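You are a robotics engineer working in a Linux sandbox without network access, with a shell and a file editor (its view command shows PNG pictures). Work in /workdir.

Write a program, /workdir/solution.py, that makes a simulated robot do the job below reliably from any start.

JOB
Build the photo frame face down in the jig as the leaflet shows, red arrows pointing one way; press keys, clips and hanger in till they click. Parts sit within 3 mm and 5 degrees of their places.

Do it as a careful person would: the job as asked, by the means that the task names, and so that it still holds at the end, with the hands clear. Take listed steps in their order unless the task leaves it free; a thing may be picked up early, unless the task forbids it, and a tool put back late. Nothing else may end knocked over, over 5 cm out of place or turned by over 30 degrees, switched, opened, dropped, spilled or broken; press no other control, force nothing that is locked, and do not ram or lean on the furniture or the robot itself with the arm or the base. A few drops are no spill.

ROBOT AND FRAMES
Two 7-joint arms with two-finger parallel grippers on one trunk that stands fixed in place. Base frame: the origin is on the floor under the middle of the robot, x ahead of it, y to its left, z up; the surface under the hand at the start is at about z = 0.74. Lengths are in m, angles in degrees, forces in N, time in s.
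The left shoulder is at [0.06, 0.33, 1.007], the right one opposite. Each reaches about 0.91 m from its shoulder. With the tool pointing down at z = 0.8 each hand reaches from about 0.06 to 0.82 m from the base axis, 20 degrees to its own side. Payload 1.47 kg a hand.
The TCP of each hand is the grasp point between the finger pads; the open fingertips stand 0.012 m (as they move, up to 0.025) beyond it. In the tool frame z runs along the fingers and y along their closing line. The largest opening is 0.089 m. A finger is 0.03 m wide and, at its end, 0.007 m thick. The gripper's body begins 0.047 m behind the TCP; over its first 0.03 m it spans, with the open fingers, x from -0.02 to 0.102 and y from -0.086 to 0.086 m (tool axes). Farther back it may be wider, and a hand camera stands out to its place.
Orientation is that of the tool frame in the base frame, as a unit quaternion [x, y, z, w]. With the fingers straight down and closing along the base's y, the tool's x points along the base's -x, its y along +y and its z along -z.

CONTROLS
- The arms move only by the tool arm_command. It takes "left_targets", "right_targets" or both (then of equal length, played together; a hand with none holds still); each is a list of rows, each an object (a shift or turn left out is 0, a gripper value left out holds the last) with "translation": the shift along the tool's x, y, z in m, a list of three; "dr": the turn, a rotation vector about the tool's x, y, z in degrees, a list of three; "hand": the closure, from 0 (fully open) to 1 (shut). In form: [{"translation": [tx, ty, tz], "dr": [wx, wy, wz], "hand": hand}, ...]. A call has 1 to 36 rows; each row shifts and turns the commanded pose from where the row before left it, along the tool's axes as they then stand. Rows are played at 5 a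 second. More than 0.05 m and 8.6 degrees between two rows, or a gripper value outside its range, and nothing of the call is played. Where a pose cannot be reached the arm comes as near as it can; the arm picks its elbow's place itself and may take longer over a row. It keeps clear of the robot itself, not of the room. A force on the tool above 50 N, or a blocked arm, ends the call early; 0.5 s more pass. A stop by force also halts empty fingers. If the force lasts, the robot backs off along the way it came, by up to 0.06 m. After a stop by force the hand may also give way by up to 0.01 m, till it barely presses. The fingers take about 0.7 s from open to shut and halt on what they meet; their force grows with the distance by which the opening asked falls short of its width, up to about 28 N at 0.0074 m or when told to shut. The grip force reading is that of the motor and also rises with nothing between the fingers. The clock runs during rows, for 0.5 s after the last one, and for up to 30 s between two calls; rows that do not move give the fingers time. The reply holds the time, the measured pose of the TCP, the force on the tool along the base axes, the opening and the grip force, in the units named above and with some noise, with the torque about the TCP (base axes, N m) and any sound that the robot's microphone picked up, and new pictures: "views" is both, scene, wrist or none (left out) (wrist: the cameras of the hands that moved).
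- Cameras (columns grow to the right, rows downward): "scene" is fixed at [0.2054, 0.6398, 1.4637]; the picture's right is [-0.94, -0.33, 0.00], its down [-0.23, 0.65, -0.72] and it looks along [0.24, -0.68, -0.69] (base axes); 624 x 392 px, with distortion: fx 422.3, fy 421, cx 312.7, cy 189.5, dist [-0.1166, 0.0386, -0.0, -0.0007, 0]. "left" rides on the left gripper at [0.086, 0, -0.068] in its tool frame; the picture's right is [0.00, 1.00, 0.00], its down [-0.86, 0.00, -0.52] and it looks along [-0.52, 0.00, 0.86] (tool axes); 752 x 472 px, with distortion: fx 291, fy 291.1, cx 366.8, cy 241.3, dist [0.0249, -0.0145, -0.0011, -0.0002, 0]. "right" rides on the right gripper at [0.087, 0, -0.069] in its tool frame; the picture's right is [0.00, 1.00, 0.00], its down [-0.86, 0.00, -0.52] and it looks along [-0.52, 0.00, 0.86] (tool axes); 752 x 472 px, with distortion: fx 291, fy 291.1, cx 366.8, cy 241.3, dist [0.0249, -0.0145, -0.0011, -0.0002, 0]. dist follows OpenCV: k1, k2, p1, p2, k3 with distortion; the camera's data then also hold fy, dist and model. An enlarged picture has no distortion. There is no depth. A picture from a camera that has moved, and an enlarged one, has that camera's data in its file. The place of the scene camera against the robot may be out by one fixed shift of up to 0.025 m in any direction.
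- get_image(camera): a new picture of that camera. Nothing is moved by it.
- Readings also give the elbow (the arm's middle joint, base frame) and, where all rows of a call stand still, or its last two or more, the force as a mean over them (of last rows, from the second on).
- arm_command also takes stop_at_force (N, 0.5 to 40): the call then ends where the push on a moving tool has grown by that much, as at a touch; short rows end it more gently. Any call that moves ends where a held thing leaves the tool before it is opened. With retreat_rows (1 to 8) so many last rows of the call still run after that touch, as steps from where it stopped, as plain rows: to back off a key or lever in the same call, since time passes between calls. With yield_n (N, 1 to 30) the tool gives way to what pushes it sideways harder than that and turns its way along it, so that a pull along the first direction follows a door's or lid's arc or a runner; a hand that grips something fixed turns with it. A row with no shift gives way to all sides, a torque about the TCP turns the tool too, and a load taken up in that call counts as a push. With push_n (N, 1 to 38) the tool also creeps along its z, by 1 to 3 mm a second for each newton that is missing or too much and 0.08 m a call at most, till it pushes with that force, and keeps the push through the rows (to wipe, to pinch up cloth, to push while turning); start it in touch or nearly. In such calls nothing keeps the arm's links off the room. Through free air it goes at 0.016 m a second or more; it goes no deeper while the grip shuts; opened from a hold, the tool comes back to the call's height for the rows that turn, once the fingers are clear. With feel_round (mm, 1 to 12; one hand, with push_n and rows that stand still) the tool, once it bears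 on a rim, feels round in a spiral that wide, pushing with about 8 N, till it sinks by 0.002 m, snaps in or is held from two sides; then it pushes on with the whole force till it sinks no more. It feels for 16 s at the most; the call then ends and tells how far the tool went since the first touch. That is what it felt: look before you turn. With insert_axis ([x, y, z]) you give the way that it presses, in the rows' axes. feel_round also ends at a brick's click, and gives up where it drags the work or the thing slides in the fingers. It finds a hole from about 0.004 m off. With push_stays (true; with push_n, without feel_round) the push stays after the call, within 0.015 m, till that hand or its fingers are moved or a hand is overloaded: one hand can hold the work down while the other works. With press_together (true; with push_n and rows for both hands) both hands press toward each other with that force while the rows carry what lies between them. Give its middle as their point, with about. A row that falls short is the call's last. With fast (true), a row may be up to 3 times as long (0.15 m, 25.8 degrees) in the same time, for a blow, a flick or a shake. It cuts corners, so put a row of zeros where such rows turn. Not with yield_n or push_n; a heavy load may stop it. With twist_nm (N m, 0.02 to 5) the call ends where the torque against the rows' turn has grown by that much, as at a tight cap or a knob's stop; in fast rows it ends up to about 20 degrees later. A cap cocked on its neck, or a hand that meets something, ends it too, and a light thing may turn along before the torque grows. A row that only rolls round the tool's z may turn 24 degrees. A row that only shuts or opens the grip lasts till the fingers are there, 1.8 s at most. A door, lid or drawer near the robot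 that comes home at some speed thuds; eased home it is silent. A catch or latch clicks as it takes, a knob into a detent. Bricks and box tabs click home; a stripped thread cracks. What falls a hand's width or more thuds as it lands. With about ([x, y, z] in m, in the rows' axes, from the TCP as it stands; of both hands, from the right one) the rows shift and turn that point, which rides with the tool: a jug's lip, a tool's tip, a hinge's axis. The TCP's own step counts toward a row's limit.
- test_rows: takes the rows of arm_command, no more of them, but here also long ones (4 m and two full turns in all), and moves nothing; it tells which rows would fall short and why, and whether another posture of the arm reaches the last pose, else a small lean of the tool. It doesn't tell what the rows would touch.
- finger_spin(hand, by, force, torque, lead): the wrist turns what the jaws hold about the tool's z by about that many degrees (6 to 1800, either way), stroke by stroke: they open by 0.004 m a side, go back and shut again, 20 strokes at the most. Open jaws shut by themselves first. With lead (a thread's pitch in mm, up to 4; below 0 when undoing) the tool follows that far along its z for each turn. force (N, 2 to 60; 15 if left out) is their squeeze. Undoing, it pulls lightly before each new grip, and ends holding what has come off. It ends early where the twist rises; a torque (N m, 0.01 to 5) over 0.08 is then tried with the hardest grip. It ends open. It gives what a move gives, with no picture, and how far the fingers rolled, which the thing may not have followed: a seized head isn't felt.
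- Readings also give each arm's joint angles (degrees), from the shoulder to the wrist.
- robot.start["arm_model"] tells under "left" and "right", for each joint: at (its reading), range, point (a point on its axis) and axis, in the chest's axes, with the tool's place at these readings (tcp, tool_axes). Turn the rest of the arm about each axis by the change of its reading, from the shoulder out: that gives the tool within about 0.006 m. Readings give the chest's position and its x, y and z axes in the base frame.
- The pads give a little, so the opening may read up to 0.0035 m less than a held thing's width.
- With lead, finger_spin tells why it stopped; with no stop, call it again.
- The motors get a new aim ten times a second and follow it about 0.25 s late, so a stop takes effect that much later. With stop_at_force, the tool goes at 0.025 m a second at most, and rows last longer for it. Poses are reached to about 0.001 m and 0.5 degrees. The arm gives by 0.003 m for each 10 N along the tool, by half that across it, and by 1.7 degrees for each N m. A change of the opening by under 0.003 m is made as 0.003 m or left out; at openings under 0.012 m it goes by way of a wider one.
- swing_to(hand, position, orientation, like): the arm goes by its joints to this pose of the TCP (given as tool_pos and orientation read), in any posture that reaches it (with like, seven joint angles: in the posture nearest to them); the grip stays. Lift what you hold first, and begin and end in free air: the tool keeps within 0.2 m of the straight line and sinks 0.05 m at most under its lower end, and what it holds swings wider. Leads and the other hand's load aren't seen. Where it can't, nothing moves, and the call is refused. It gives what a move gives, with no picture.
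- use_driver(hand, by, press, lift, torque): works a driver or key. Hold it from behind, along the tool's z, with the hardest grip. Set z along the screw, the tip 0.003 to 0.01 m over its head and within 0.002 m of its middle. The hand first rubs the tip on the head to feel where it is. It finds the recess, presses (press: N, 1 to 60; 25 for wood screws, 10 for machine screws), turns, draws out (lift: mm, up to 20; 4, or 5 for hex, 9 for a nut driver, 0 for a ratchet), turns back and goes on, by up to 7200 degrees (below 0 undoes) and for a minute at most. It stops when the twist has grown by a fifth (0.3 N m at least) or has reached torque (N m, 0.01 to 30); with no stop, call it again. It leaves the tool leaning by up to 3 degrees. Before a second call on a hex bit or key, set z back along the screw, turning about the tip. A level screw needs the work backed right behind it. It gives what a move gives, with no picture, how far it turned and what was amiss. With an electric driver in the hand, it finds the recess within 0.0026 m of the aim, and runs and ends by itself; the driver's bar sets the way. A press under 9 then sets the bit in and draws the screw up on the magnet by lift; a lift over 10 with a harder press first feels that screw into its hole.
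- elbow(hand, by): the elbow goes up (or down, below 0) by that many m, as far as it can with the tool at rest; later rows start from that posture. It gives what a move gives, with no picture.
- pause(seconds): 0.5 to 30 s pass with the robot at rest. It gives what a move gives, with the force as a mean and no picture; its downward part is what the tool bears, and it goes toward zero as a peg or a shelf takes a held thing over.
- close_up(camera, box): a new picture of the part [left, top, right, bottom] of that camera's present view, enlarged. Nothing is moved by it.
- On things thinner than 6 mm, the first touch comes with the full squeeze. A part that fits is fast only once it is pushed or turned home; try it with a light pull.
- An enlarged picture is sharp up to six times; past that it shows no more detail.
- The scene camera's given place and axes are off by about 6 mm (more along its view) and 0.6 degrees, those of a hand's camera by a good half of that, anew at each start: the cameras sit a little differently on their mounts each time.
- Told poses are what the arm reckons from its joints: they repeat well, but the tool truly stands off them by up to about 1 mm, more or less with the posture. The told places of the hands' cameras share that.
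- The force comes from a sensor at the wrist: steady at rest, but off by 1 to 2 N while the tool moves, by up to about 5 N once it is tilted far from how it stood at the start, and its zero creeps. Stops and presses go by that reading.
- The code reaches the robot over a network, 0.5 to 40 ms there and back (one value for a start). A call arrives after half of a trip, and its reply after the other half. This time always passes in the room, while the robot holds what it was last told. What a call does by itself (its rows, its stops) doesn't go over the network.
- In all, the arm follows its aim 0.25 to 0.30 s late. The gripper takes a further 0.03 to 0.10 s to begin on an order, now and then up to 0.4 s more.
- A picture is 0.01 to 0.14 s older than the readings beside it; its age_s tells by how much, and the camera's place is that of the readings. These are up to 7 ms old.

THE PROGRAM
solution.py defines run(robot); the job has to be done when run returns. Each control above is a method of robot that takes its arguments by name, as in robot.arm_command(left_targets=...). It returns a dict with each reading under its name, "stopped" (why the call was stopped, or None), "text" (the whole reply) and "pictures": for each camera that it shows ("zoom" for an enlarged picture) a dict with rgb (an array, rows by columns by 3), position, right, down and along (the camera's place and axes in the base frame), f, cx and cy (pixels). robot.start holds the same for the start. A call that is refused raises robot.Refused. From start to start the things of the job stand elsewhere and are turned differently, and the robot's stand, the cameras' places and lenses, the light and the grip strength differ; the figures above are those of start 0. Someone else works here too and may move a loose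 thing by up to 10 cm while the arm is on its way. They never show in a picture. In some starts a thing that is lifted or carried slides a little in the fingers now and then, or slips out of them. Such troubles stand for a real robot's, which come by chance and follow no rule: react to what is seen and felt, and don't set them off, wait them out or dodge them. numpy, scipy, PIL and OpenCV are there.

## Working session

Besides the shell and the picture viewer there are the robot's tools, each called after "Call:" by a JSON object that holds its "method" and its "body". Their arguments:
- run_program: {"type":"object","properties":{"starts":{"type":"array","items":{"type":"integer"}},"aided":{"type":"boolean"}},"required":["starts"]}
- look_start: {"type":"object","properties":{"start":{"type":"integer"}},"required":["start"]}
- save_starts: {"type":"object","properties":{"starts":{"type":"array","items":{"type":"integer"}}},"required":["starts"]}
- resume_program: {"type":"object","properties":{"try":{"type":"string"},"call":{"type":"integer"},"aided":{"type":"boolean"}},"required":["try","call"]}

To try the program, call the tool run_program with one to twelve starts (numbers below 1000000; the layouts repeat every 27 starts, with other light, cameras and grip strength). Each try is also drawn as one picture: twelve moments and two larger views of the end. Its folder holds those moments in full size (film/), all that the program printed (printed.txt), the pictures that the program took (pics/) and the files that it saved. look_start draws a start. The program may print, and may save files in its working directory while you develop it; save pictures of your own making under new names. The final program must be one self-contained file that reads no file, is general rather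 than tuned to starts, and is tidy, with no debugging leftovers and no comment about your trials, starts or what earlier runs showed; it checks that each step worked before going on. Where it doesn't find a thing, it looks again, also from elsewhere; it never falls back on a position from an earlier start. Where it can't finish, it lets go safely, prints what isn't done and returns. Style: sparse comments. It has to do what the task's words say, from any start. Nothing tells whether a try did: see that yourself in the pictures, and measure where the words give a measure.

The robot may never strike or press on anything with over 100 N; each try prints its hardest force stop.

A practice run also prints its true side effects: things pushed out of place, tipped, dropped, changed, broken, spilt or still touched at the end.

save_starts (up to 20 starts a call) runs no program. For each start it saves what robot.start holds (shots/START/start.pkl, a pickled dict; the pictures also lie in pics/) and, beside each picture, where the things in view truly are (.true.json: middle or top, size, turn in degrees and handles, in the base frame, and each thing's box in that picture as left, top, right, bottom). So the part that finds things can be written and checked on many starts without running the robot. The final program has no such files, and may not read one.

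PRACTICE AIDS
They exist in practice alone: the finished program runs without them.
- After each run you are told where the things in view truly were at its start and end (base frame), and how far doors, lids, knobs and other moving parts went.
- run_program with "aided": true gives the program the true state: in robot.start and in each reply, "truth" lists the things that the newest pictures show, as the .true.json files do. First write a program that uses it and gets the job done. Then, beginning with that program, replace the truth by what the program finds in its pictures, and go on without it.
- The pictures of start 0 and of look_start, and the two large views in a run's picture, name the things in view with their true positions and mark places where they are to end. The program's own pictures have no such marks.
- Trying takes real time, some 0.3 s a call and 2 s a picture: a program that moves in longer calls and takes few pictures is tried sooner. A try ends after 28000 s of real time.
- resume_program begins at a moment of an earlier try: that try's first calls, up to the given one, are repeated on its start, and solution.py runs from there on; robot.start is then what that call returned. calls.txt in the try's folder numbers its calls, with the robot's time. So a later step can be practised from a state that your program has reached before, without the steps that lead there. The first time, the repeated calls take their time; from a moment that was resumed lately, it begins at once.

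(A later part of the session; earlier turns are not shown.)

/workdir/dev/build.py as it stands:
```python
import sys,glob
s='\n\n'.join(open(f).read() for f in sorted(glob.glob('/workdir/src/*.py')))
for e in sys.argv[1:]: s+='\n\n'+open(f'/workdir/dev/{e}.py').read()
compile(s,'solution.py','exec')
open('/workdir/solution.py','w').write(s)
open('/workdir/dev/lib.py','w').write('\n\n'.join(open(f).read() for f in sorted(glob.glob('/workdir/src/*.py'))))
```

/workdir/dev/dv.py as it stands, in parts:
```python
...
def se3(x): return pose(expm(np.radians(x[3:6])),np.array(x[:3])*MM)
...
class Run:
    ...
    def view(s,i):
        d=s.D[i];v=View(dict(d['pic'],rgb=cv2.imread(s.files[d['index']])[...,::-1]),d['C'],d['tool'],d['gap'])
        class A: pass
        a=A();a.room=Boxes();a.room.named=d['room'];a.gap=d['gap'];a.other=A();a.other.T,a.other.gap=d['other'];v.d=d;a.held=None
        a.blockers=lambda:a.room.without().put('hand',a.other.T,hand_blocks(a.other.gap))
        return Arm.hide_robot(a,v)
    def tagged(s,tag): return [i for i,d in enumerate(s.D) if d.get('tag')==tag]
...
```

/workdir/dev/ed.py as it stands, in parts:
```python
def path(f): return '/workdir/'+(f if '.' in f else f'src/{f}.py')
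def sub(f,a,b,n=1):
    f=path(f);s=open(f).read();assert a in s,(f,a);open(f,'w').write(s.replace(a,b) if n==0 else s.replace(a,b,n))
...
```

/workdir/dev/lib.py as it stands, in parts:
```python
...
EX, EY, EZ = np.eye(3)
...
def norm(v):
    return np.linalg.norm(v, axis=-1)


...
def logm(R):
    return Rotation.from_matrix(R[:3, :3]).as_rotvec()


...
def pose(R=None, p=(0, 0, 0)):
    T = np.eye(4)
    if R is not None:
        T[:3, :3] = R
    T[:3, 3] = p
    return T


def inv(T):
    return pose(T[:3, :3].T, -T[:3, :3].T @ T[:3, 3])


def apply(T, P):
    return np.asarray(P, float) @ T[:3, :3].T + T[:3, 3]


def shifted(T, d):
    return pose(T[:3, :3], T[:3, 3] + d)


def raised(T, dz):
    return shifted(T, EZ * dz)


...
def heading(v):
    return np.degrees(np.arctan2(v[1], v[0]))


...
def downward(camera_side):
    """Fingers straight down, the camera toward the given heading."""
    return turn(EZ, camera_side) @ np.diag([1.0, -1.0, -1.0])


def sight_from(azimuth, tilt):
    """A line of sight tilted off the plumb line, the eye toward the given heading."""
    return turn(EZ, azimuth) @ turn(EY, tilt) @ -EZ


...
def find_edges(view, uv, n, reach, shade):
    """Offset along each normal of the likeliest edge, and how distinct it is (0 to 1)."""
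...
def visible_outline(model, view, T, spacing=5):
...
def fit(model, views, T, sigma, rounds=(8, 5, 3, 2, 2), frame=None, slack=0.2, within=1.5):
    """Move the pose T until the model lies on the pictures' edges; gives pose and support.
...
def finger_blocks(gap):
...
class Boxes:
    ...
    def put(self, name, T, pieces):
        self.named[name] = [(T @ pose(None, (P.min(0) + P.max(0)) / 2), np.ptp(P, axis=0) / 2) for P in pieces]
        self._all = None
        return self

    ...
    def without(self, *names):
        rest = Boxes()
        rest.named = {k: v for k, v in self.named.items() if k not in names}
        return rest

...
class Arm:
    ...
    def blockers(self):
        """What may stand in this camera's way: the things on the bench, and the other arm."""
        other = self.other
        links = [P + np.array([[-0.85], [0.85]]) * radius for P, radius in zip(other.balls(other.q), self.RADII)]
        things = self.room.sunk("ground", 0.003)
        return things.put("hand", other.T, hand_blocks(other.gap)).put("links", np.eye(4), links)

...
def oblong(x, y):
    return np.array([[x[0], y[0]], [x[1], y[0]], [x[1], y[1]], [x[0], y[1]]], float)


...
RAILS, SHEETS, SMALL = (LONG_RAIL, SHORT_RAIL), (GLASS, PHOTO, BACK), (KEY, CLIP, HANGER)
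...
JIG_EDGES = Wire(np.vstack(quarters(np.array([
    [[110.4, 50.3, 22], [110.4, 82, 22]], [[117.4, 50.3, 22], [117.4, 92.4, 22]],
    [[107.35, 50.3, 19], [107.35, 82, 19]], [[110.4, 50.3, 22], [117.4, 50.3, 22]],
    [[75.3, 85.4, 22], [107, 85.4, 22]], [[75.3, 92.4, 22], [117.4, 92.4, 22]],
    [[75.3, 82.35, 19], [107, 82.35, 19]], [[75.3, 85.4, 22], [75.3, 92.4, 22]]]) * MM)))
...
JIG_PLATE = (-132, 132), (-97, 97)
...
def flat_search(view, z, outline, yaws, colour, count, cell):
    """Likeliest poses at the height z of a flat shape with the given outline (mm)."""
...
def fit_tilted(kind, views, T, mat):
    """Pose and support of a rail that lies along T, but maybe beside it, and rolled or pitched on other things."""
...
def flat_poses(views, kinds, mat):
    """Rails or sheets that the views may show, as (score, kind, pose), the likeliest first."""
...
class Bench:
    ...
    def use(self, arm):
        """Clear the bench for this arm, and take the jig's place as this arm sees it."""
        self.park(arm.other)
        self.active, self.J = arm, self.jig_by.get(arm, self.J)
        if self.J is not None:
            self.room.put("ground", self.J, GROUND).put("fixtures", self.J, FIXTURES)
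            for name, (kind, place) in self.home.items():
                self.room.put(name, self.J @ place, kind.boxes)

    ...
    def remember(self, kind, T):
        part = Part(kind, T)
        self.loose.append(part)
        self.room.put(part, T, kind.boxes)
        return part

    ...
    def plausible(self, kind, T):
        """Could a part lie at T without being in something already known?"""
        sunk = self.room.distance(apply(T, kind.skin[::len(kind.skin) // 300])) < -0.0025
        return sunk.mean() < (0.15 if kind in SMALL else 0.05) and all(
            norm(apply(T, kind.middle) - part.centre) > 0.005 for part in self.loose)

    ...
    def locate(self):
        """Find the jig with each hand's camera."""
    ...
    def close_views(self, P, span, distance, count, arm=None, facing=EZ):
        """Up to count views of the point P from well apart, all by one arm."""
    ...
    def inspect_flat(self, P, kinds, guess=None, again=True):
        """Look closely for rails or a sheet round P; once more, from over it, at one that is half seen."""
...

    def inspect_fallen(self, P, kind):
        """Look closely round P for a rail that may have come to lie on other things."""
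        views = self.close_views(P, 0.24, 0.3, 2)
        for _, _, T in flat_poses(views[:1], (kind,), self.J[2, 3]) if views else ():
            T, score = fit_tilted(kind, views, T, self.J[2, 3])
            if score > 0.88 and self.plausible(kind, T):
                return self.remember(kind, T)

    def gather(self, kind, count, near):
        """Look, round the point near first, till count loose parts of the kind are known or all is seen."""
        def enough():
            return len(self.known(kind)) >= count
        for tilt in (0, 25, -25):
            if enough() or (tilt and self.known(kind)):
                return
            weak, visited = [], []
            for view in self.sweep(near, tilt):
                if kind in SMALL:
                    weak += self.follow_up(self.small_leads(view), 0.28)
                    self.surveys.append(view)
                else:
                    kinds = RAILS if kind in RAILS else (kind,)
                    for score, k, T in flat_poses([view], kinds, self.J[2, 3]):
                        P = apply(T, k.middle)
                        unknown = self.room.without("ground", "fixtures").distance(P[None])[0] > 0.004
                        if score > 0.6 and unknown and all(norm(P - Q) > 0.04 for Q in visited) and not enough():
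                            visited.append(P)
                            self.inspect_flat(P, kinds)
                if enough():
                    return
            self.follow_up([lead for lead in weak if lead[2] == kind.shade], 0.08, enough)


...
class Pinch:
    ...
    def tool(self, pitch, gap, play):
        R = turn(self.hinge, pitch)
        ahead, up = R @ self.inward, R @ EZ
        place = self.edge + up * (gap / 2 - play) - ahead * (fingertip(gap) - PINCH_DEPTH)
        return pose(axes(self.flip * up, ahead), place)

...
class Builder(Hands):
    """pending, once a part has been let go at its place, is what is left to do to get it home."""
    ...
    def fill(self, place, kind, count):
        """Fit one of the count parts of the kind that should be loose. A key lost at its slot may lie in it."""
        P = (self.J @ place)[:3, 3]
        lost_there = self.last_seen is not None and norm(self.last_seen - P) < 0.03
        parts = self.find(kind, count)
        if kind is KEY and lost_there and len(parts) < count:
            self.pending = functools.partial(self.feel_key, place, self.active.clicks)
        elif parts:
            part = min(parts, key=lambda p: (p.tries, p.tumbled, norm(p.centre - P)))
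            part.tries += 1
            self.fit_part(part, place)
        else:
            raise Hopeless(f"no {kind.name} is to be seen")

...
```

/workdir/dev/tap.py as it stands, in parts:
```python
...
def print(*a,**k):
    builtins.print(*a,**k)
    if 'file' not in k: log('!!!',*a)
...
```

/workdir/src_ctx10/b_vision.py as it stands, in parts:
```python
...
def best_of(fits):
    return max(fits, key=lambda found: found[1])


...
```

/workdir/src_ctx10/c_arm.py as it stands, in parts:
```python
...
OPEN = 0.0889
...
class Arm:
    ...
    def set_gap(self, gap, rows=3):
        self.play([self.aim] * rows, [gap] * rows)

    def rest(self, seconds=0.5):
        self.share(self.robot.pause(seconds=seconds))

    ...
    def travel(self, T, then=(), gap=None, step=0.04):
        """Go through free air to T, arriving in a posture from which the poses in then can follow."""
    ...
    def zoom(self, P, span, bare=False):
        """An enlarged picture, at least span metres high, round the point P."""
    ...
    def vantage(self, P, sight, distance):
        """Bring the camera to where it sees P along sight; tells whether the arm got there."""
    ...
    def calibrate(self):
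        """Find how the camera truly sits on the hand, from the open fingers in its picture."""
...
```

View /tmp/m.png

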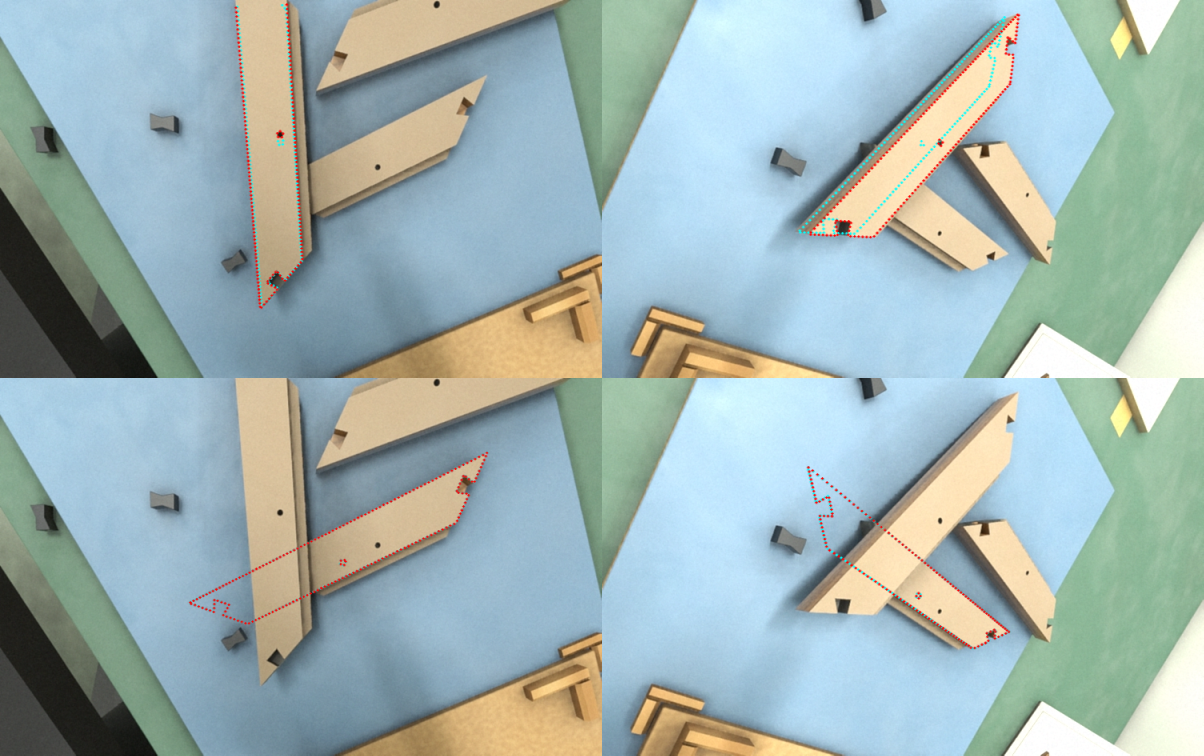

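```bash
cd /workdir/dev; cat ed.py; cat > t2.py <<'E'
from ed import *
sub('g_bench','''    def inspect_fallen(self, P, kind):
        """Look closely round P for a rail that may have come to lie on other things."""
        views = self.close_views(P, 0.24, 0.3, 2)
        for _, _, T in flat_poses(views[:1], (kind,), self.J[2, 3]) if views else ():
            T, score = fit_tilted(kind, views, T, self.J[2, 3])
            if score > 0.88 and self.plausible(kind, T):
                return self.remember(kind, T)
''','''    def inspect_fallen(self, P, kind, again=True):
        """Look closely round P for a rail that may lie on other things; once more at one that is half seen."""
        views, fits = self.close_views(P, 0.26, 0.3, 2), []
        for _, _, T in flat_poses(views[:1], (kind,), self.J[2, 3]) if views else ():
            T, score = fit_tilted(kind, views, T, self.J[2, 3])
            if self.plausible(kind, T):
                if score > 0.88:
                    return self.remember(kind, T)
                fits.append((apply(T, kind.middle), score))
        middle, score = best_of([(P, 0)] + fits)
        if again and score > 0.6 and norm((middle - P)[:2]) > 0.015:
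            return self.inspect_fallen(middle, kind, False)
''')
sub('g_bench','''                            self.inspect_flat(P, kinds)
                if enough():''','''                            self.inspect_flat(P, kinds)
                            if tilt and k is kind and kind in RAILS and not enough():
                                self.inspect_fallen(P, kind)
                if enough():''')
sub('i_build','''            part = min(parts, key=lambda p: (p.tries, p.tumbled, norm(p.centre - P)))
''','''            # A fallen rail comes first, as it may lie on the others; of small parts the tumbled come last.
            part = min(parts, key=lambda p: (p.tries, p.tumbled != (kind in RAILS), norm(p.centre - P)))
''')
E
python3 t2.py; cd ..; sed -n 546,564p src/c_arm.py; grep -n "def view_of" -A22 src/c_arm.py; sed -n 1,264p src/b_vision.py
```

```text
def path(f): return '/workdir/'+(f if '.' in f else f'src/{f}.py')
def sub(f,a,b,n=1):
    f=path(f);s=open(f).read();assert a in s,(f,a);open(f,'w').write(s.replace(a,b) if n==0 else s.replace(a,b,n))
def cut(f,a,b,new):
    f=path(f);s=open(f).read();i=s.index(a);j=s.index(b,i);open(f,'w').write(s[:i]+new+s[j:])
    def calibrate(self):
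        """Find how the camera truly sits on the hand, from the open fingers in its picture."""
        views = []
        for side in (1, -1):
            tip = apply(self.T, [0.002, side * (self.gap / 2 + 0.002), fingertip(self.gap) - 0.004])
            view = self.zoom(tip, 0.038, bare=True)
            view.C = self.mount
            views.append(view)
        edges, best = FingerEdges(), (None, 0)
        for shift in sorted(itertools.product((0, -3, 3, -6, 6), repeat=3), key=norm):
            start = pose(None, np.array(shift) * MM)
            T, _ = fit(edges, views, start, (5, 5, 5, 0.2, 0.2, 0.2), (30, 20, 12), slack=1e-3)
            found = fit(edges, views, T, (2, 2, 2, 0.4, 0.4, 0.4), (8, 4, 2, 2), slack=1e-3, within=1)
            best = best_of([best, found])
            if best[1] > 0.85:
                break
        if best[1] > 0.6:
            self.true_mount = inv(best[0]) @ self.mount
        return best[1] > 0.6
487:    def view_of(self, pic):
488-        tool = camera_pose(pic) @ inv(self.mount)
489-        return View(pic, tool @ self.true_mount, tool, self.gap)
490-
491-    def blockers(self):
492-        """What may stand in this camera's way: the things on the bench, and the other arm."""
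493-        other = self.other
494-        links = [P + np.array([[-0.85], [0.85]]) * radius for P, radius in zip(other.balls(other.q), self.RADII)]
495-        things = self.room.sunk("ground", 0.003)
496-        return things.put("hand", other.T, hand_blocks(other.gap)).put("links", np.eye(4), links)
497-
498-    def hide_robot(self, view, grow=3):
499-        own = finger_blocks(self.gap) + [block((-30, 36), (-51, 51), (-50, -46))]
500-        view.blockers = self.blockers().put("own", view.tool, own)
501-        if self.held is not None:
502-            view.blockers.put("held", view.tool @ self.in_hand, self.held.boxes)
503-        view.hide([apply(view.tool, P) for P in own], grow)
504-        return view.hide([apply(self.other.T, P) for P in hand_blocks(self.other.gap)], grow + view.f / 200)
505-
506-    def look(self):
507-        return self.hide_robot(self.view_of(self.robot.get_image(camera=self.name)["pictures"][self.name]))
508-
509-    def zoom(self, P, span, bare=False):
# ---------------------------------------------------------------- pictures and model fitting

def camera_pose(pic):
    U, _, V = np.linalg.svd(np.column_stack([pic["right"], pic["down"], pic["along"]]))
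    return pose(U @ V, pic["position"])


def sample(image, uv):
    flat = np.asarray(uv, np.float32).reshape(-1, 2)
    if not len(flat):
        return np.zeros(np.shape(uv)[:-1] + image.shape[2:], image.dtype)
    grid = np.resize(flat, (-(-len(flat) // 512), 512, 2))
    out = cv2.remap(image, grid, None, cv2.INTER_LINEAR, borderMode=cv2.BORDER_REPLICATE)
    return out.reshape((-1,) + image.shape[2:])[:len(flat)].reshape(np.shape(uv)[:-1] + image.shape[2:])


def disc(radius):
    return cv2.getStructuringElement(cv2.MORPH_ELLIPSE, (2 * int(radius) + 1,) * 2)


class View:
    """An undistorted picture, its camera's pose, and the pixels that the robot hides."""

    def __init__(self, pic, C, tool=None, gap=None):
        self.f, self.c = pic["f"], np.array([pic["cx"], pic["cy"]])
        self.rgb = np.ascontiguousarray(pic["rgb"])
        if pic.get("dist") is not None:
            K = np.array([[self.f, 0, self.c[0]], [0, pic.get("fy", self.f), self.c[1]], [0, 0, 1]])
            plain = K.copy()
            plain[1, 1] = self.f
            maps = cv2.initUndistortRectifyMap(K, np.array(pic["dist"], float), None, plain,
                                               self.rgb.shape[1::-1], cv2.CV_32FC1)
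            self.rgb = cv2.remap(self.rgb, *maps, cv2.INTER_CUBIC, borderMode=cv2.BORDER_REPLICATE)
        self.C, self.tool, self.gap = C, tool, gap
        self.hidden = np.ones(self.rgb.shape[:2], np.uint8)
        self.hidden[5:-5, 5:-5] = 0
        self.blockers = None
        self._smooth = None

    @property
    def eye(self):
        return self.C[:3, 3]

    @property
    def smooth(self):
        if self._smooth is None:
            self._smooth = cv2.GaussianBlur(self.rgb.astype(np.float32), (0, 0), 0.9)
        return self._smooth

    def local(self, P):
        return (np.asarray(P, float) - self.eye) @ self.C[:3, :3]

    def project(self, P):
        d = self.local(P)
        return d[..., :2] / np.maximum(d[..., 2:], 0.005) * self.f + self.c

    def ray(self, uv):
        d = (np.asarray(uv, float) - self.c) / self.f
        return unit(np.concatenate([d, np.ones_like(d[..., :1])], -1) @ self.C[:3, :3].T)

    def on_level(self, uv, z):
        d = self.ray(uv)
        return self.eye + d * (z - self.eye[2]) / np.minimum(d[..., 2:], -1e-3)

    def pixels_per_mm(self, P):
        return self.f * MM / max(self.local(P)[2], 0.02)

    def shows(self, uv):
        return sample(self.hidden, np.round(np.clip(uv, -10, 2000))) == 0

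    def mask(self, pieces):
        out = np.zeros(self.rgb.shape[:2], np.uint8)
        for P in pieces:
            if self.local(P)[:, 2].max() > 0.01:
                hull = cv2.convexHull(np.clip(self.project(P), -2e4, 2e4).astype(np.float32))
                cv2.fillConvexPoly(out, np.round(hull * 8).astype(np.int32), 1, shift=3)
        return out

    def hide(self, pieces, grow=3):
        self.hidden |= cv2.dilate(self.mask(pieces), disc(grow))
        return self


def along_segments(view, T, A, B, spacing):
    """Points on the model's segments A-B, with the picture's normals to their right."""
    a, b = view.project(apply(T, A)), view.project(apply(T, B))
    length = np.minimum(norm(b - a), 3000) + 1e-9
    ends = np.cumsum(length)
    at = np.arange(spacing / 2, ends[-1], spacing) if len(ends) else np.zeros(0)
    k = np.searchsorted(ends, at)
    s = (1 - (ends[k] - at) / length[k])[:, None]
    d = unit(b - a)[k]
    return A[k] + s * (B[k] - A[k]), np.column_stack([d[:, 1], -d[:, 0]])


class Wire:
    """Straight edges that show as a change of colour."""

    def __init__(self, segments, shade=None):
        self.segments, self.shade = np.asarray(segments, float), shade

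    def outline(self, view, T, spacing=5):
        return along_segments(view, T, self.segments[:, 0], self.segments[:, 1], spacing)


class Solid:
    """A union of convex pieces, known by its silhouette."""

    def __init__(self, pieces, shade=None):
        hulls = [ConvexHull(P) for P in pieces]
        self.pieces = [h.points[h.vertices] for h in hulls]
        self.planes = [np.unique(h.equations.round(7), axis=0) for h in hulls]
        self.points = np.vstack(self.pieces)
        self.shade = shade

    def placed(self, T):
        return [apply(T, P) for P in self.pieces]

    def outline(self, view, T, spacing=5):
        rims = []
        for P in self.pieces:
            uv = view.project(apply(T, P))
            k = cv2.convexHull(uv.astype(np.float32), returnPoints=False)[:, 0]
            rims.append((P[k], uv[k]))
        X, n = along_segments(view, T, np.vstack([P for P, _ in rims]),
                              np.vstack([np.roll(P, -1, 0) for P, _ in rims]), spacing)
        beyond = view.project(apply(T, X)) + 1.5 * n
        free = np.ones(len(X), bool)
        for _, uv in rims:
            d = np.roll(uv, -1, 0) - uv
            normals = np.column_stack([d[:, 1], -d[:, 0]])
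            free &= (beyond @ normals.T - np.sum(uv * normals, 1)).max(1) > 0
        return X[free], n[free]


def ring(points):
    points = np.asarray(points, float)
    return np.stack([points, np.roll(points, -1, 0)], 1)


def prism(outline, low, high):
    """All in mm."""
    return np.array([[x, y, z] for x, y in outline for z in (low, high)]) * MM


def block(x, y, z):
    return prism(itertools.product(x, y), *z)


def ramp(v, low, high):
    return np.clip((v - low) / (high - low), 0, 1)


def brassiness(rgb):
    r, g, b = np.moveaxis(np.asarray(rgb, np.float32) + 4, -1, 0)
    return ramp((g - b) / g, 0.35, 0.55) * ramp(g / r, 0.69, 0.76) * ramp(r / g, 0.93, 1.03)


def find_edges(view, uv, n, reach, shade):
    """Offset along each normal of the likeliest edge, and how distinct it is (0 to 1)."""
    steps = np.arange(-int(np.ceil(reach)) - 3, int(np.ceil(reach)) + 4)
    line = uv[:, None] + steps[None, :, None] * n[:, None]
    side = np.column_stack([-n[:, 1], n[:, 0]])[:, None]
    lanes = range(-9, 10, 3) if shade == "clear" else (-1.5, 0, 1.5)
    colour = np.mean([sample(view.smooth, line + k * side) for k in lanes], 0)
    slope = norm(colour[:, 2:] - colour[:, :-2])
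    inner, outer = colour[:, :-6], colour[:, 6:]
    before, mid, after = slope[:, 1:-3], slope[:, 2:-2], slope[:, 3:-1]
    contrast = (mid - 2.5) / (norm(colour[:, 3:-3]) + 40)
    if shade == "clear":
        contrast = 2.5 * (mid - 1.5) / (norm(colour[:, 3:-3]) + 40)
    elif shade == "dark":
        contrast = contrast * (0.25 + 0.75 * ramp(outer.max(2) / (inner.max(2) + 1), 0.85, 1.05))
        contrast = contrast * (1 - 0.8 * ramp(np.ptp(inner, axis=2), 22, 50))
    elif shade == "brass":
        contrast = contrast * (1 - 0.7 * brassiness(outer)) * (0.4 + 0.6 * brassiness(inner))
    strength = np.clip(contrast, 0, None) / (np.abs(contrast) + 0.04) * ((mid >= before) & (mid >= after))
    k = np.argmax(strength * (1 - 0.35 * (steps[3:-3] / (reach + 1)) ** 2), 1)
    i = np.arange(len(k))
    bend = np.minimum(before[i, k] - 2 * mid[i, k] + after[i, k], -1e-6)
    return steps[3:-3][k] + np.clip((before[i, k] - after[i, k]) / (2 * bend), -0.5, 0.5), strength[i, k]


def visible_outline(model, view, T, spacing=5):
    X, n = model.outline(view, T, spacing)
    P = apply(T, X)
    uv = view.project(P)
    seen = ((uv > 4) & (uv < np.array(view.rgb.shape[1::-1]) - 5)).all(1)
    if view.blockers is not None and seen.any():
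        seen[seen] = ~view.blockers.hide(view.eye, P[seen])
    return P[seen], uv[seen], n[seen]


def support(model, views, T, within=1.5):
    """Share of the model's outline that lies on edges of the pictures."""
    hits = []
    for view, pose_in_view in zip(views, T if isinstance(T, list) else [T] * len(views)):
        _, uv, n = visible_outline(model, view, pose_in_view)
        if len(uv):
            offset, strength = find_edges(view, uv, n, within + 1, model.shade)
            hits.append(ramp(strength, 0.1, 0.45) * (1 - ramp(np.abs(offset), within, within + 1.5)))
    return sum(h.sum() for h in hits) / max(sum(len(h) for h in hits), 20)


def solve_within(A, b, low, high):
    """Solve the normal equations, holding at its bound each unknown that would pass it."""
    x, free = np.zeros(len(b)), np.ones(len(b), bool)
    while True:
        x[free] = np.linalg.solve(A[free][:, free], b[free] - A[free][:, ~free] @ x[~free])
        within = np.clip(x, low, high)
        worst = np.argmax(np.abs(x - within) / (high - low))
        if x[worst] == within[worst]:
            return x
        x[worst], free[worst] = within[worst], False


def reaches(view, P, *millimetres):
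    return [max(2, r * view.pixels_per_mm(P)) for r in millimetres]


def best_of(fits):
    return max(fits, key=lambda found: found[1])


def fit(model, views, T, sigma, rounds=(8, 5, 3, 2, 2), frame=None, slack=0.2, within=1.5):
    """Move the pose T until the model lies on the pictures' edges; gives pose and support.

    sigma tells how far T may be off (twice that at most): mm along, then degrees about the axes of frame.
    rounds tells how far (pixels) edges are sought in each round.
    slack is how far (mm) each picture's camera may be off against the others.
    """
    start, T = T, T.copy()
    F = np.eye(3) if frame is None else frame[:3, :3]
    loose = slack if len(views) > 1 else 1e-4
    sigma = np.r_[np.array(sigma[:3]) * MM, np.radians(sigma[3:]), [loose * MM] * (2 * len(views))]
    prior, limit = sigma ** -2, np.r_[2 * sigma[:6], 8 * sigma[6:]]
    shifts = np.zeros((len(views), 2))
    for reach in rounds:
        off = np.r_[(T[:3, 3] - start[:3, 3]) @ F, logm(T[:3, :3] @ start[:3, :3].T) @ F, shifts.ravel()]
        rows, offsets, weights = [], [], []
        for k, view in enumerate(views):
            P, uv, n = visible_outline(model, view, shifted(T, view.C[:3, :2] @ shifts[k]))
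            if not len(P):
                continue
            offset, strength = find_edges(view, uv, n, reach, model.shade)
            d = view.local(P)
            g = np.column_stack([n, -np.sum(n * d[:, :2], 1) / d[:, 2]]) * view.f / d[:, 2:]
            J = np.zeros((len(P), len(prior)))
            J[:, 6 + 2 * k:8 + 2 * k] = g[:, :2]
            g = g @ view.C[:3, :3].T
            J[:, :3], J[:, 3:6] = g @ F, np.cross(P - T[:3, 3], g) @ F
            rows.append(J)
            offsets.append(offset)
            weights.append(strength ** 2)
        if not rows:
            return start, 0.0
        J, r, strength = np.vstack(rows), np.concatenate(offsets), np.concatenate(weights)
        x = np.zeros(len(prior))
        for scale in (reach, reach / 2, reach / 3, reach / 4):
            w = strength / (1 + ((r - J @ x) / max(scale, 0.7)) ** 2) ** 1.5 / max(1, reach / 3)
            x = solve_within((J.T * w) @ J + np.diag(prior), J.T @ (w * r) - prior * off, -limit - off, limit - off)
        T = pose(expm(F @ x[3:6]) @ T[:3, :3], T[:3, 3] + F @ x[:3])
        shifts += x[6:].reshape(-1, 2)
    return T, support(model, views, [shifted(T, v.C[:3, :2] @ s) for v, s in zip(views, shifts)], within)
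```

```bash
cd /workdir; cat > dev/e22.py <<'E'
def _run(robot):
    b=Builder(robot);b.locate()
    for arm in b.arms[::-1]:
        b.use(arm);print(arm.name,'mount',(inv(arm.mount)@arm.true_mount)[:3,3]*1000,np.degrees(logm(inv(arm.mount)@arm.true_mount)),'J',b.J[:3,3]*1000)
        P=apply(b.J,EZ*.02);toward=heading(arm.shoulder-P)
        for dist,az,tilt in ((.19,0,0),(.28,0,0),(.42,0,10),(.22,60,35),(.3,-60,35),(.22,0,40),(.22,-110,25),(.22,110,25)):
            if arm.vantage(P,sight_from(toward+az,tilt),dist):
                arm.zoom(P,.26);DATA[-1].update(tag='jig',J=b.J,mount=arm.mount,true_mount=arm.true_mount)
        arm.travel(pose(downward(-arm.side*60),apply(b.J,[-0.03,0,0.075])),gap=OPEN)
        for g in (OPEN,.06,.03,.01):
            arm.set_gap(g);arm.rest(1);arm.true_mount,keep=arm.mount,arm.true_mount
            ok=arm.calibrate();print(' gap',arm.gap,ok,(inv(arm.mount)@arm.true_mount)[:3,3]*1000,np.degrees(logm(inv(arm.mount)@arm.true_mount)));arm.true_mount=keep
E
python3 dev/build.py tap e22; grep -n "class FingerEdges" -A32 src/c_arm.py; grep -n "def fingertip" -A8 src/c_arm.py
```

```text
126:class FingerEdges:
127-    """Edges of the hand's own fingers, by which its camera's true mount is found."""
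128-    shade = "dark"
129-    ONE = np.array([[[10, 0, -0.85], [-10, 0, -0.95]], [[-14.5, 0, -5], [-14.45, 0, -18]],
130-                    [[16.1, 6.95, -9], [16.1, 6.95, -4]], [[16.1, 6, -2.1], [16.1, 3, -2.1]]]) * MM
131-
132-    def outline(self, view, T, spacing=5):
133-        one = self.ONE + [0, view.gap / 2, fingertip(view.gap) + 0.00016]
134-        both = np.vstack([one, one[:, ::-1] * [1, -1, 1]])
135-        X, n = along_segments(view, T, both[:, 0], both[:, 1], spacing / 2)
136-        outer = X[:, 0] > 0.0155
137-        inside = np.column_stack([0.016 * outer, X[:, 1] + np.sign(X[:, 1]) * np.where(outer, -0.0035, 0.0035),
138-                                  np.full(len(X), fingertip(view.gap) - 0.012)])
139-        away = view.project(apply(T, X)) - view.project(apply(T, inside))
140-        return X, n * np.sign(np.sum(away * n, 1))[:, None]
141-
142-
143-# ---------------------------------------------------------------- one arm
144-
145-def subdivide(path, step, degrees):
146-    out = []
147-    for A, B in zip(path, path[1:]):
148-        n = int(max(1, np.ceil(max(norm(A[:3, 3] - B[:3, 3]) / step, angle(A, B) / degrees) - 1e-6)))
149-        out += [between(A, B, (i + 1) / n) for i in range(n)]
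150-    return out
151-
152-
153-def sweep(A, B, extra_roll=0):
154-    """Poses from A to B that lean by the shortest way and roll about the tool's z."""
155-    pivot = np.cross(A[:3, 2], B[:3, 2])
156-    lean = unit(pivot) * np.arctan2(norm(pivot), A[:3, 2] @ B[:3, 2])
157-    rest = (expm(lean) @ A[:3, :3]).T @ B[:3, :3]
158-    roll = heading(rest[:, 0])
9:def fingertip(gap):
10-    """How far the fingertips stand beyond the TCP; the fingers swing on 55 mm links."""
11-    return np.sqrt(0.055 ** 2 - (gap / 2 - 0.009) ** 2) - 0.0302
12-
13-
14-def closure(gap):
15-    return float(np.clip(1 - gap / OPEN, 0, 1))
16-
17-
```

Call:
{"method": "run_program", "body": {"starts": [216,218,231], "aided": true}}

```text
start 216: the program ran to its end; ended at 159 s after 122 calls; force stops 0; side effects: none; picture: runs/042_start216/film.png
truly, at the start (base frame, m): short frame rail middle [0.555, 0.155, 0.759], turned 0.0 degrees; long frame rail middle [0.555, 0.083, 0.759], turned 0.0 degrees; short frame rail middle [0.555, 0.227, 0.759], turned 0.0 degrees; long frame rail middle [0.555, 0.299, 0.759], turned 0.0 degrees; small glass pane middle [0.63, -0.297, 0.775], turned 0.0 degrees; mounted photo middle [0.5, -0.297, 0.775], turned 0.0 degrees; photo back middle [0.57, -0.452, 0.776], turned -90.0 degrees; bow tie key middle [0.511, 0.342, 0.755], turned -149.0 degrees; back clip middle [0.334, 0.028, 0.745], turned 136.0 degrees; bow tie key middle [0.377, 0.052, 0.755], turned 134.0 degrees; back clip middle [0.334, -0.396, 0.745], turned -170.0 degrees; bow tie key middle [0.379, 0.261, 0.755], turned -180.0 degrees; back clip middle [0.426, -0.48, 0.754], turned 168.0 degrees; bow tie key middle [0.407, 0.323, 0.755], turned -90.0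 degrees; back clip middle [0.485, -0.458, 0.754], turned -148.0 degrees; toothed brass hanger middle [0.663, -0.413, 0.754], turned 42.0 degrees
truly, at the end (base frame, m): short frame rail middle [0.555, 0.155, 0.759], turned 0.0 degrees; long frame rail middle [0.555, 0.083, 0.759], turned 0.0 degrees; short frame rail middle [0.555, 0.227, 0.759], turned 0.0 degrees; long frame rail middle [0.555, 0.299, 0.759], turned 0.0 degrees; small glass pane middle [0.63, -0.297, 0.775], turned 0.0 degrees; mounted photo middle [0.5, -0.297, 0.775], turned 0.0 degrees; photo back middle [0.57, -0.452, 0.776], turned -90.0 degrees; back clip middle [0.334, 0.028, 0.745], turned 136.0 degrees; bow tie key middle [0.377, 0.052, 0.755], turned 134.0 degrees; back clip middle [0.334, -0.396, 0.745], turned -170.0 degrees; back clip middle [0.426, -0.48, 0.754], turned 168.0 degrees; back clip middle [0.485, -0.458, 0.754], turned -148.0 degrees; toothed brass hanger middle [0.663, -0.413, 0.754], turned 42.0 degrees; joining jig middle [0.545, -0.082, 0.76], turned -90.0 degrees; photo frame job board middle [0.53, -0.082, 0.757], turned -90.0 degrees; leaflet middle [0.828, -0.082, 0.873], turned -88.0 degrees
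right mount [-0.29  1.88 -8.34] [ 0.17 -0.27  0.13] J [540.76 -83.01 749.65]
 gap 0.0888 True [-0.23  1.9  -8.31] [ 0.19 -0.3   0.14]
 gap 0.0599 True [-0.28  1.58 -8.34] [ 0.05 -0.27  0.15]
 gap 0.03 True [-0.31  1.47 -8.33] [ 0.01 -0.26  0.14]
 gap 0.0101 True [-0.28  0.45 -8.84] [-0.43 -0.27  0.19]
left mount [1.77 0.42 2.97] [ 0.02 -0.03 -0.01] J [545.56 -80.81 747.8 ]
 gap 0.0888 True [1.77 0.43 2.94] [ 0.02 -0.03 -0.01]
 gap 0.0599 True [1.85 0.21 2.92] [-0.09 -0.06  0.  ]
 gap 0.03 True [2.   0.16 2.9 ] [-0.1  -0.13  0.  ]
 gap 0.0101 True [ 2.04 -0.54  2.31] [-0.42 -0.14  0.02]
calls 122 pics 41 t 159 cpu 6 real 117

start 218: the program ran to its end; ended at 171 s after 128 calls; force stops 0; side effects: none; picture: runs/042_start218/film.png
truly, at the start (base frame, m): short frame rail middle [0.455, 0.155, 0.759], turned 0.0 degrees; long frame rail middle [0.455, 0.083, 0.759], turned 0.0 degrees; short frame rail middle [0.52, 0.218, 0.759], turned 173.0 degrees; long frame rail middle [0.412, 0.364, 0.759], turned 130.0 degrees; small glass pane middle [0.53, -0.297, 0.775], turned 0.0 degrees; mounted photo middle [0.4, -0.297, 0.775], turned 0.0 degrees; photo back middle [0.47, -0.452, 0.776], turned -90.0 degrees; bow tie key middle [0.336, 0.136, 0.755], turned -129.0 degrees; back clip middle [0.258, -0.034, 0.746], turned -180.0 degrees; bow tie key middle [0.267, 0.36, 0.745], turned -9.0 degrees; back clip middle [0.37, -0.451, 0.754], turned -58.0 degrees; bow tie key middle [0.253, 0.267, 0.746], turned 113.0 degrees; back clip middle [0.434, -0.208, 0.754], turned -96.0 degrees; bow tie key middle [0.337, 0.238, 0.755], turned 15.0 degrees; back clip middle [0.301, -0.452, 0.764], turned 20.0 degrees; toothed brass hanger middle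 [0.247, -0.205, 0.744], turned -125.0 degrees
truly, at the end (base frame, m): short frame rail middle [0.455, 0.155, 0.759], turned 0.0 degrees; long frame rail middle [0.455, 0.083, 0.759], turned 0.0 degrees; short frame rail middle [0.52, 0.218, 0.759], turned 173.0 degrees; long frame rail middle [0.412, 0.364, 0.759], turned 130.0 degrees; small glass pane middle [0.53, -0.297, 0.775], turned 0.0 degrees; mounted photo middle [0.4, -0.297, 0.775], turned 0.0 degrees; photo back middle [0.47, -0.452, 0.776], turned -90.0 degrees; bow tie key middle [0.336, 0.136, 0.755], turned -129.0 degrees; back clip middle [0.258, -0.034, 0.746], turned -180.0 degrees; bow tie key middle [0.267, 0.36, 0.745], turned -9.0 degrees; back clip middle [0.37, -0.451, 0.754], turned -58.0 degrees; bow tie key middle [0.253, 0.267, 0.746], turned 113.0 degrees; back clip middle [0.434, -0.208, 0.754], turned -96.0 degrees; bow tie key middle [0.337, 0.238, 0.755], turned 15.0 degrees; back clip middle [0.301, -0.452, 0.764], turned 20.0 degrees; toothed brass hanger middle [0.247, -0.205, 0.744], turned -125.0 degrees
right mount [ 1.26 -1.85 -2.38] [-0.13 -0.16 -0.19] J [444.2  -81.94 746.76]
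 gap 0.0887 True [ 1.27 -1.81 -2.37] [-0.11 -0.17 -0.19]
 gap 0.0601 True [ 1.15 -2.24 -2.94] [-0.3  -0.12 -0.2 ]
 gap 0.0301 True [ 1.14 -2.35 -2.93] [-0.34 -0.12 -0.21]
 gap 0.0099 True [ 1.15 -1.21 -1.94] [ 0.16 -0.13 -0.24]
left mount [ 0.35 -0.28 -2.  ] [-0.18  0.15 -0.01] J [444.3  -82.74 747.77]
 gap 0.0887 True [ 0.31 -0.3  -1.98] [-0.19  0.17 -0.02]
 gap 0.0601 True [ 0.41 -0.72 -2.55] [-0.38  0.13 -0.  ]
 gap 0.0301 True [ 0.49 -0.78 -2.5 ] [-0.39  0.1  -0.  ]
 gap 0.0099 True [ 0.55  0.89 -1.59] [0.37 0.07 0.  ]
calls 128 pics 41 t 171 cpu 6 real 122

start 231: the program ran to its end; ended at 175 s after 124 calls; force stops 0; side effects: none; picture: runs/042_start231/film.png
truly, at the start (base frame, m): short frame rail middle [0.455, 0.205, 0.759], turned 0.0 degrees; long frame rail middle [0.436, 0.141, 0.759], turned 9.0 degrees; short frame rail middle [0.455, 0.277, 0.759], turned 0.0 degrees; long frame rail middle [0.374, 0.381, 0.759], turned -7.0 degrees; small glass pane middle [0.53, -0.247, 0.775], turned 0.0 degrees; mounted photo middle [0.4, -0.247, 0.775], turned 0.0 degrees; photo back middle [0.47, -0.402, 0.776], turned -90.0 degrees; bow tie key middle [0.343, 0.262, 0.755], turned 85.0 degrees; back clip middle [0.258, -0.059, 0.745], turned -140.0 degrees; bow tie key middle [0.254, 0.169, 0.745], turned 167.0 degrees; back clip middle [0.484, -0.338, 0.754], turned 174.0 degrees; bow tie key middle [0.249, 0.103, 0.748], turned -102.0 degrees; back clip middle [0.464, -0.237, 0.754], turned 46.0 degrees; bow tie key middle [0.287, -0.006, 0.755], turned 175.0 degrees; back clip middle [0.425, -0.157, 0.754], turned -63.0 degrees; toothed brass hanger middle [0.339, -0.343, 0.754], turned 93.0 degrees
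truly, at the end (base frame, m): short frame rail middle [0.455, 0.205, 0.759], turned 0.0 degrees; long frame rail middle [0.436, 0.141, 0.759], turned 9.0 degrees; short frame rail middle [0.455, 0.277, 0.759], turned 0.0 degrees; long frame rail middle [0.374, 0.381, 0.759], turned -7.0 degrees; small glass pane middle [0.53, -0.247, 0.775], turned 0.0 degrees; mounted photo middle [0.4, -0.247, 0.775], turned 0.0 degrees; photo back middle [0.47, -0.402, 0.776], turned -90.0 degrees; bow tie key middle [0.343, 0.262, 0.755], turned 85.0 degrees; back clip middle [0.258, -0.059, 0.745], turned -140.0 degrees; bow tie key middle [0.254, 0.169, 0.745], turned 167.0 degrees; back clip middle [0.484, -0.338, 0.754], turned 174.0 degrees; bow tie key middle [0.249, 0.103, 0.748], turned -102.0 degrees; back clip middle [0.464, -0.237, 0.754], turned 46.0 degrees; bow tie key middle [0.287, -0.006, 0.755], turned 175.0 degrees; back clip middle [0.425, -0.157, 0.754], turned -63.0 degrees; toothed brass hanger middle [0.339, -0.343, 0.754], turned 93.0 degrees
right mount [2.91 0.02 3.69] [ 0.11 -0.05 -0.41] J [444.9  -30.66 747.97]
 gap 0.0887 True [2.95 0.02 3.69] [ 0.11 -0.05 -0.4 ]
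 gap 0.0601 True [ 2.81 -0.42  3.13] [-0.09  0.   -0.42]
 gap 0.0301 True [ 2.8  -0.71  3.17] [-0.22  0.01 -0.42]
 gap 0.0099 True [2.83 0.27 4.06] [ 0.23 -0.03 -0.46]
left mount [ 1.22 -0.95  2.63] [0.06 0.15 0.17] J [445.69 -32.57 748.74]
 gap 0.0887 True [ 1.2  -0.96  2.63] [0.05 0.16 0.16]
 gap 0.0601 True [ 1.36 -1.39  2.09] [-0.15  0.1   0.19]
 gap 0.0301 True [ 1.47 -1.62  2.14] [-0.25  0.05  0.18]
 gap 0.0099 True [ 1.5  -0.45  2.9 ] [0.29 0.03 0.19]
calls 124 pics 41 t 175 cpu 7 real 124
```

```bash
cd /workdir; cat > dev/t2.py <<'E'
import sys;sys.path.insert(0,'/workdir/dev')
from dv import *
for name in ('042_start216','042_start218','042_start231'):
  r=Run(name)
  for arm in ('right','left'):
    idx=[i for i in r.tagged('jig') if r.D[i]['arm']==arm]
    vs=[r.view(i) for i in idx];J=r.D[idx[0]]['J'];M=r.D[idx[0]]['true_mount']
    obs=[]
    for v in vs:
        v.blockers=v.blockers.without('fixtures').put('own',v.tool,finger_blocks(OPEN)) if hasattr(v.blockers,'without') else None
        T=flat_search(v,J[2,3]+.01,oblong(*JIG_PLATE),heading(J[:,0])+np.arange(-3,4),warmth,1,.002)[0]
        S,sc=best_of([fit(JIG_EDGES,[v],s,(3,3,4,.6,.6,1),(3,3,2,2,2),within=1) for s in (J,raised(T,-.01),shifted(J,[.004,0,0]))])
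        P,uv,n=visible_outline(JIG_EDGES,v,S);o,st=find_edges(v,uv,n,2,None)
        print('  view',round(sc,2),len(P),'d %.0f'%(norm(v.eye-J[:3,3])*1000),(S[:3,3]*1000).round(1),np.degrees(logm(S)))
        if sc>.7: obs.append((v,apply(inv(S),P),uv+o[:,None]*n,n,st))
    for free_f in (0,1):
        def f(x):
            Jn=J@se3(x[:6]);Mn=M@se3(x[6:12]);res=[]
            for k,(v,X,uv,n,st) in enumerate(obs):
                e=x[13+6*k:19+6*k];d=apply(inv(v.tool@se3(e)@Mn),apply(Jn,X))
                p=d[:,:2]/d[:,2:]*v.f*(1+free_f*x[12]/100)+v.c
                res+=[np.sum((p-uv)*n,1)*st*.5,e/np.array([.5,.5,.5,.1,.1,.1])]
            return np.concatenate(res+[x[12:13]*.01])
        s=least_squares(f,np.zeros(13+6*len(obs)));x=s.x;sd=np.sqrt(np.diag(np.linalg.inv(s.jac.T@s.jac)))
        print(name,arm,len(obs),'mount change',x[6:12],'sd',sd[6:9],'f%% %.2f +- %.2f'%(x[12],sd[12]),'J',((J@se3(x[:6]))[:3,3]*1000).round(1),'cost %.0f'%s.cost)
E
python3 dev/t2.py
```

```text
  view 0.86 221 d 207 [543.6 -81.  747.5] [-1.2  -1.04  0.96]
  view 0.97 241 d 297 [542.7 -82.7 744.7] [-0.22  0.23  0.36]
  view 0.98 298 d 437 [543.2 -83.3 744.6] [-0.25  0.2   0.33]
  view 0.7 242 d 234 [545.  -83.2 748.9] [-0.24 -0.11  0.43]
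  view 0.86 326 d 314 [545.9 -85.  748.8] [ 0.19 -1.2   0.14]
  view 0.76 221 d 233 [546.3 -83.  746.9] [ 0.06 -0.06  0.56]
  view 0.75 204 d 235 [545.8 -80.8 749.6] [-0.18  0.32  0.2 ]
  view 0.69 231 d 236 [544.2 -81.8 748.6] [-0.62  0.03  0.93]
042_start216 right 6 mount change [ 1.42 -2.56 -0.03  0.57  0.29 -1.04] sd [1.06 1.13 0.77] f% 0.00 +- 100.00 J [546.5 -78.2 745.9] cost 74
042_start216 right 6 mount change [ 1.39 -2.28  1.2   0.54  0.4  -1.25] sd [1.06 1.13 0.9 ] f% -0.73 +- 0.28 J [546.5 -78.4 746.4] cost 70
  view 0.95 218 d 211 [544.9 -80.9 747.8] [-0.01  0.16  0.11]
  view 0.98 228 d 300 [544.9 -80.8 747.5] [-0.01  0.21  0.12]
  view 0.96 264 d 440 [544.9 -80.8 747.7] [0.04 0.13 0.12]
  view 0.96 214 d 237 [545.2 -80.9 748. ] [0.08 0.05 0.11]
  view 0.85 297 d 317 [544.6 -81.4 747.7] [0.07 0.15 0.03]
  view 0.89 297 d 235 [545.5 -81.2 748. ] [0.02 0.03 0.02]
  view 0.9 123 d 238 [545.  -81.  747.6] [0.03 0.14 0.11]
  view 0.93 213 d 238 [545.3 -80.9 748. ] [-0.08  0.09  0.12]
042_start216 left 8 mount change [ 0.34  0.57 -0.42  0.05 -0.07 -0.02] sd [0.67 0.64 0.49] f% -0.00 +- 100.00 J [544.9 -80.8 748.4] cost 19
042_start216 left 8 mount change [ 0.33  0.56 -0.29  0.05 -0.07 -0.02] sd [0.67 0.64 0.75] f% -0.07 +- 0.29 J [544.9 -80.8 748.4] cost 19
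  view 0.96 220 d 210 [443.4 -81.8 747.2] [-0.12  0.32 -0.08]
  view 0.97 241 d 299 [443.2 -82.  747.3] [-0.08  0.37 -0.09]
  view 0.99 302 d 439 [442.3 -81.9 747.2] [ 0.01  0.37 -0.06]
  view 0.97 235 d 237 [443.9 -81.1 748.2] [0.12 0.23 0.02]
  view 0.91 316 d 316 [444.5 -83.7 747.1] [-0.12  0.22 -0.21]
  view 0.96 232 d 236 [445.  -83.2 747.1] [-0.24  0.24 -0.15]
  view 0.92 209 d 238 [443.8 -82.9 748.1] [-0.19  0.08 -0.11]
  view 0.96 249 d 239 [443.9 -82.1 748.1] [-0.22  0.23 -0.02]
042_start218 right 8 mount change [ 0.    0.59 -1.05  0.14  0.3  -0.06] sd [0.66 0.62 0.5 ] f% 0.00 +- 100.00 J [444.8 -82.1 748.8] cost 14
042_start218 right 8 mount change [ 0.    0.59 -1.05  0.14  0.3  -0.06] sd [0.66 0.62 0.68] f% -0.00 +- 0.26 J [444.8 -82.1 748.8] cost 14
  view 0.96 217 d 210 [444.  -82.8 748.2] [-0.16  0.16 -0.15]
  view 1.0 227 d 300 [443.8 -82.6 748. ] [-0.13  0.26 -0.12]
  view 0.99 268 d 440 [443.6 -82.8 747.8] [-0.08  0.16 -0.13]
  view 0.91 213 d 237 [444.3 -82.7 747.8] [-0.06  0.15 -0.14]
  view 0.89 251 d 317 [443.5 -83.  747.9] [-0.11  0.12 -0.16]
  view 0.93 232 d 236 [444.3 -82.7 748.3] [-0.02  0.03 -0.13]
  view 0.91 211 d 239 [443.9 -82.3 748.3] [-0.18  0.01 -0.1 ]
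  view 0.96 163 d 238 [444.1 -82.2 747.8] [-0.12  0.05 -0.21]
042_start218 left 8 mount change [ 0.26  0.39 -0.58  0.01 -0.06 -0.03] sd [0.61 0.53 0.47] f% 0.00 +- 100.00 J [443.8 -82.5 748.7] cost 13
042_start218 left 8 mount change [ 0.25  0.37 -0.33  0.   -0.06 -0.04] sd [0.61 0.53 0.68] f% -0.14 +- 0.27 J [443.8 -82.5 748.7] cost 13
  view 0.96 220 d 210 [444.6 -31.  748. ] [-0.13  0.1   0.  ]
  view 0.99 246 d 300 [444.3 -31.2 748. ] [-0.08  0.18  0.01]
  view 0.99 305 d 439 [444.2 -31.4 747.9] [-0.02  0.13  0.03]
  view 0.96 235 d 237 [444.5 -31.1 748.2] [0.01 0.01 0.05]
  view 0.9 310 d 316 [444.5 -31.9 747.9] [-0.06  0.12 -0.07]
  view 0.95 236 d 235 [445.4 -31.8 748.1] [-0.18  0.03 -0.08]
  view 0.91 206 d 238 [444.7 -31.8 748.1] [-0.14 -0.04 -0.01]
  view 0.96 259 d 239 [444.6 -31.5 748. ] [-0.16  0.07  0.08]
042_start231 right 8 mount change [ 0.02  0.21 -0.21  0.11  0.1   0.05] sd [0.77 0.64 0.51] f% 0.00 +- 100.00 J [445.1 -31.2 748.3] cost 11
042_start231 right 8 mount change [ 0.03  0.22 -0.29  0.12  0.1   0.05] sd [0.77 0.65 0.68] f% 0.04 +- 0.26 J [445.1 -31.2 748.3] cost 11
  view 0.98 217 d 210 [445.  -32.1 748.6] [-0.09  0.13  0.  ]
  view 1.0 228 d 300 [445.2 -32.5 748.4] [-0.05  0.18  0.03]
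  view 0.99 274 d 439 [444.9 -32.5 748.4] [-0.08  0.09 -0.04]
  view 0.92 221 d 237 [445.6 -32.7 748.7] [-0.05  0.06 -0.01]
  view 0.92 299 d 316 [444.5 -33.  748.7] [-0.08  0.08 -0.09]
  view 0.91 234 d 235 [445.2 -32.7 748.9] [ 0.1   0.12 -0.05]
  view 0.95 274 d 237 [444.8 -32.3 748.7] [ 0.08  0.06 -0.08]
  view 0.94 207 d 238 [445.6 -32.1 748.5] [0.1  0.01 0.06]
042_start231 left 8 mount change [ 0.53  0.47 -0.67  0.04 -0.12 -0.03] sd [0.74 0.63 0.48] f% 0.00 +- 100.00 J [445.1 -32.3 749.4] cost 17
042_start231 left 8 mount change [ 0.52  0.45 -0.37  0.03 -0.13 -0.02] sd [0.74 0.63 0.7 ] f% -0.16 +- 0.27 J [445.1 -32.3 749.4] cost 17
```

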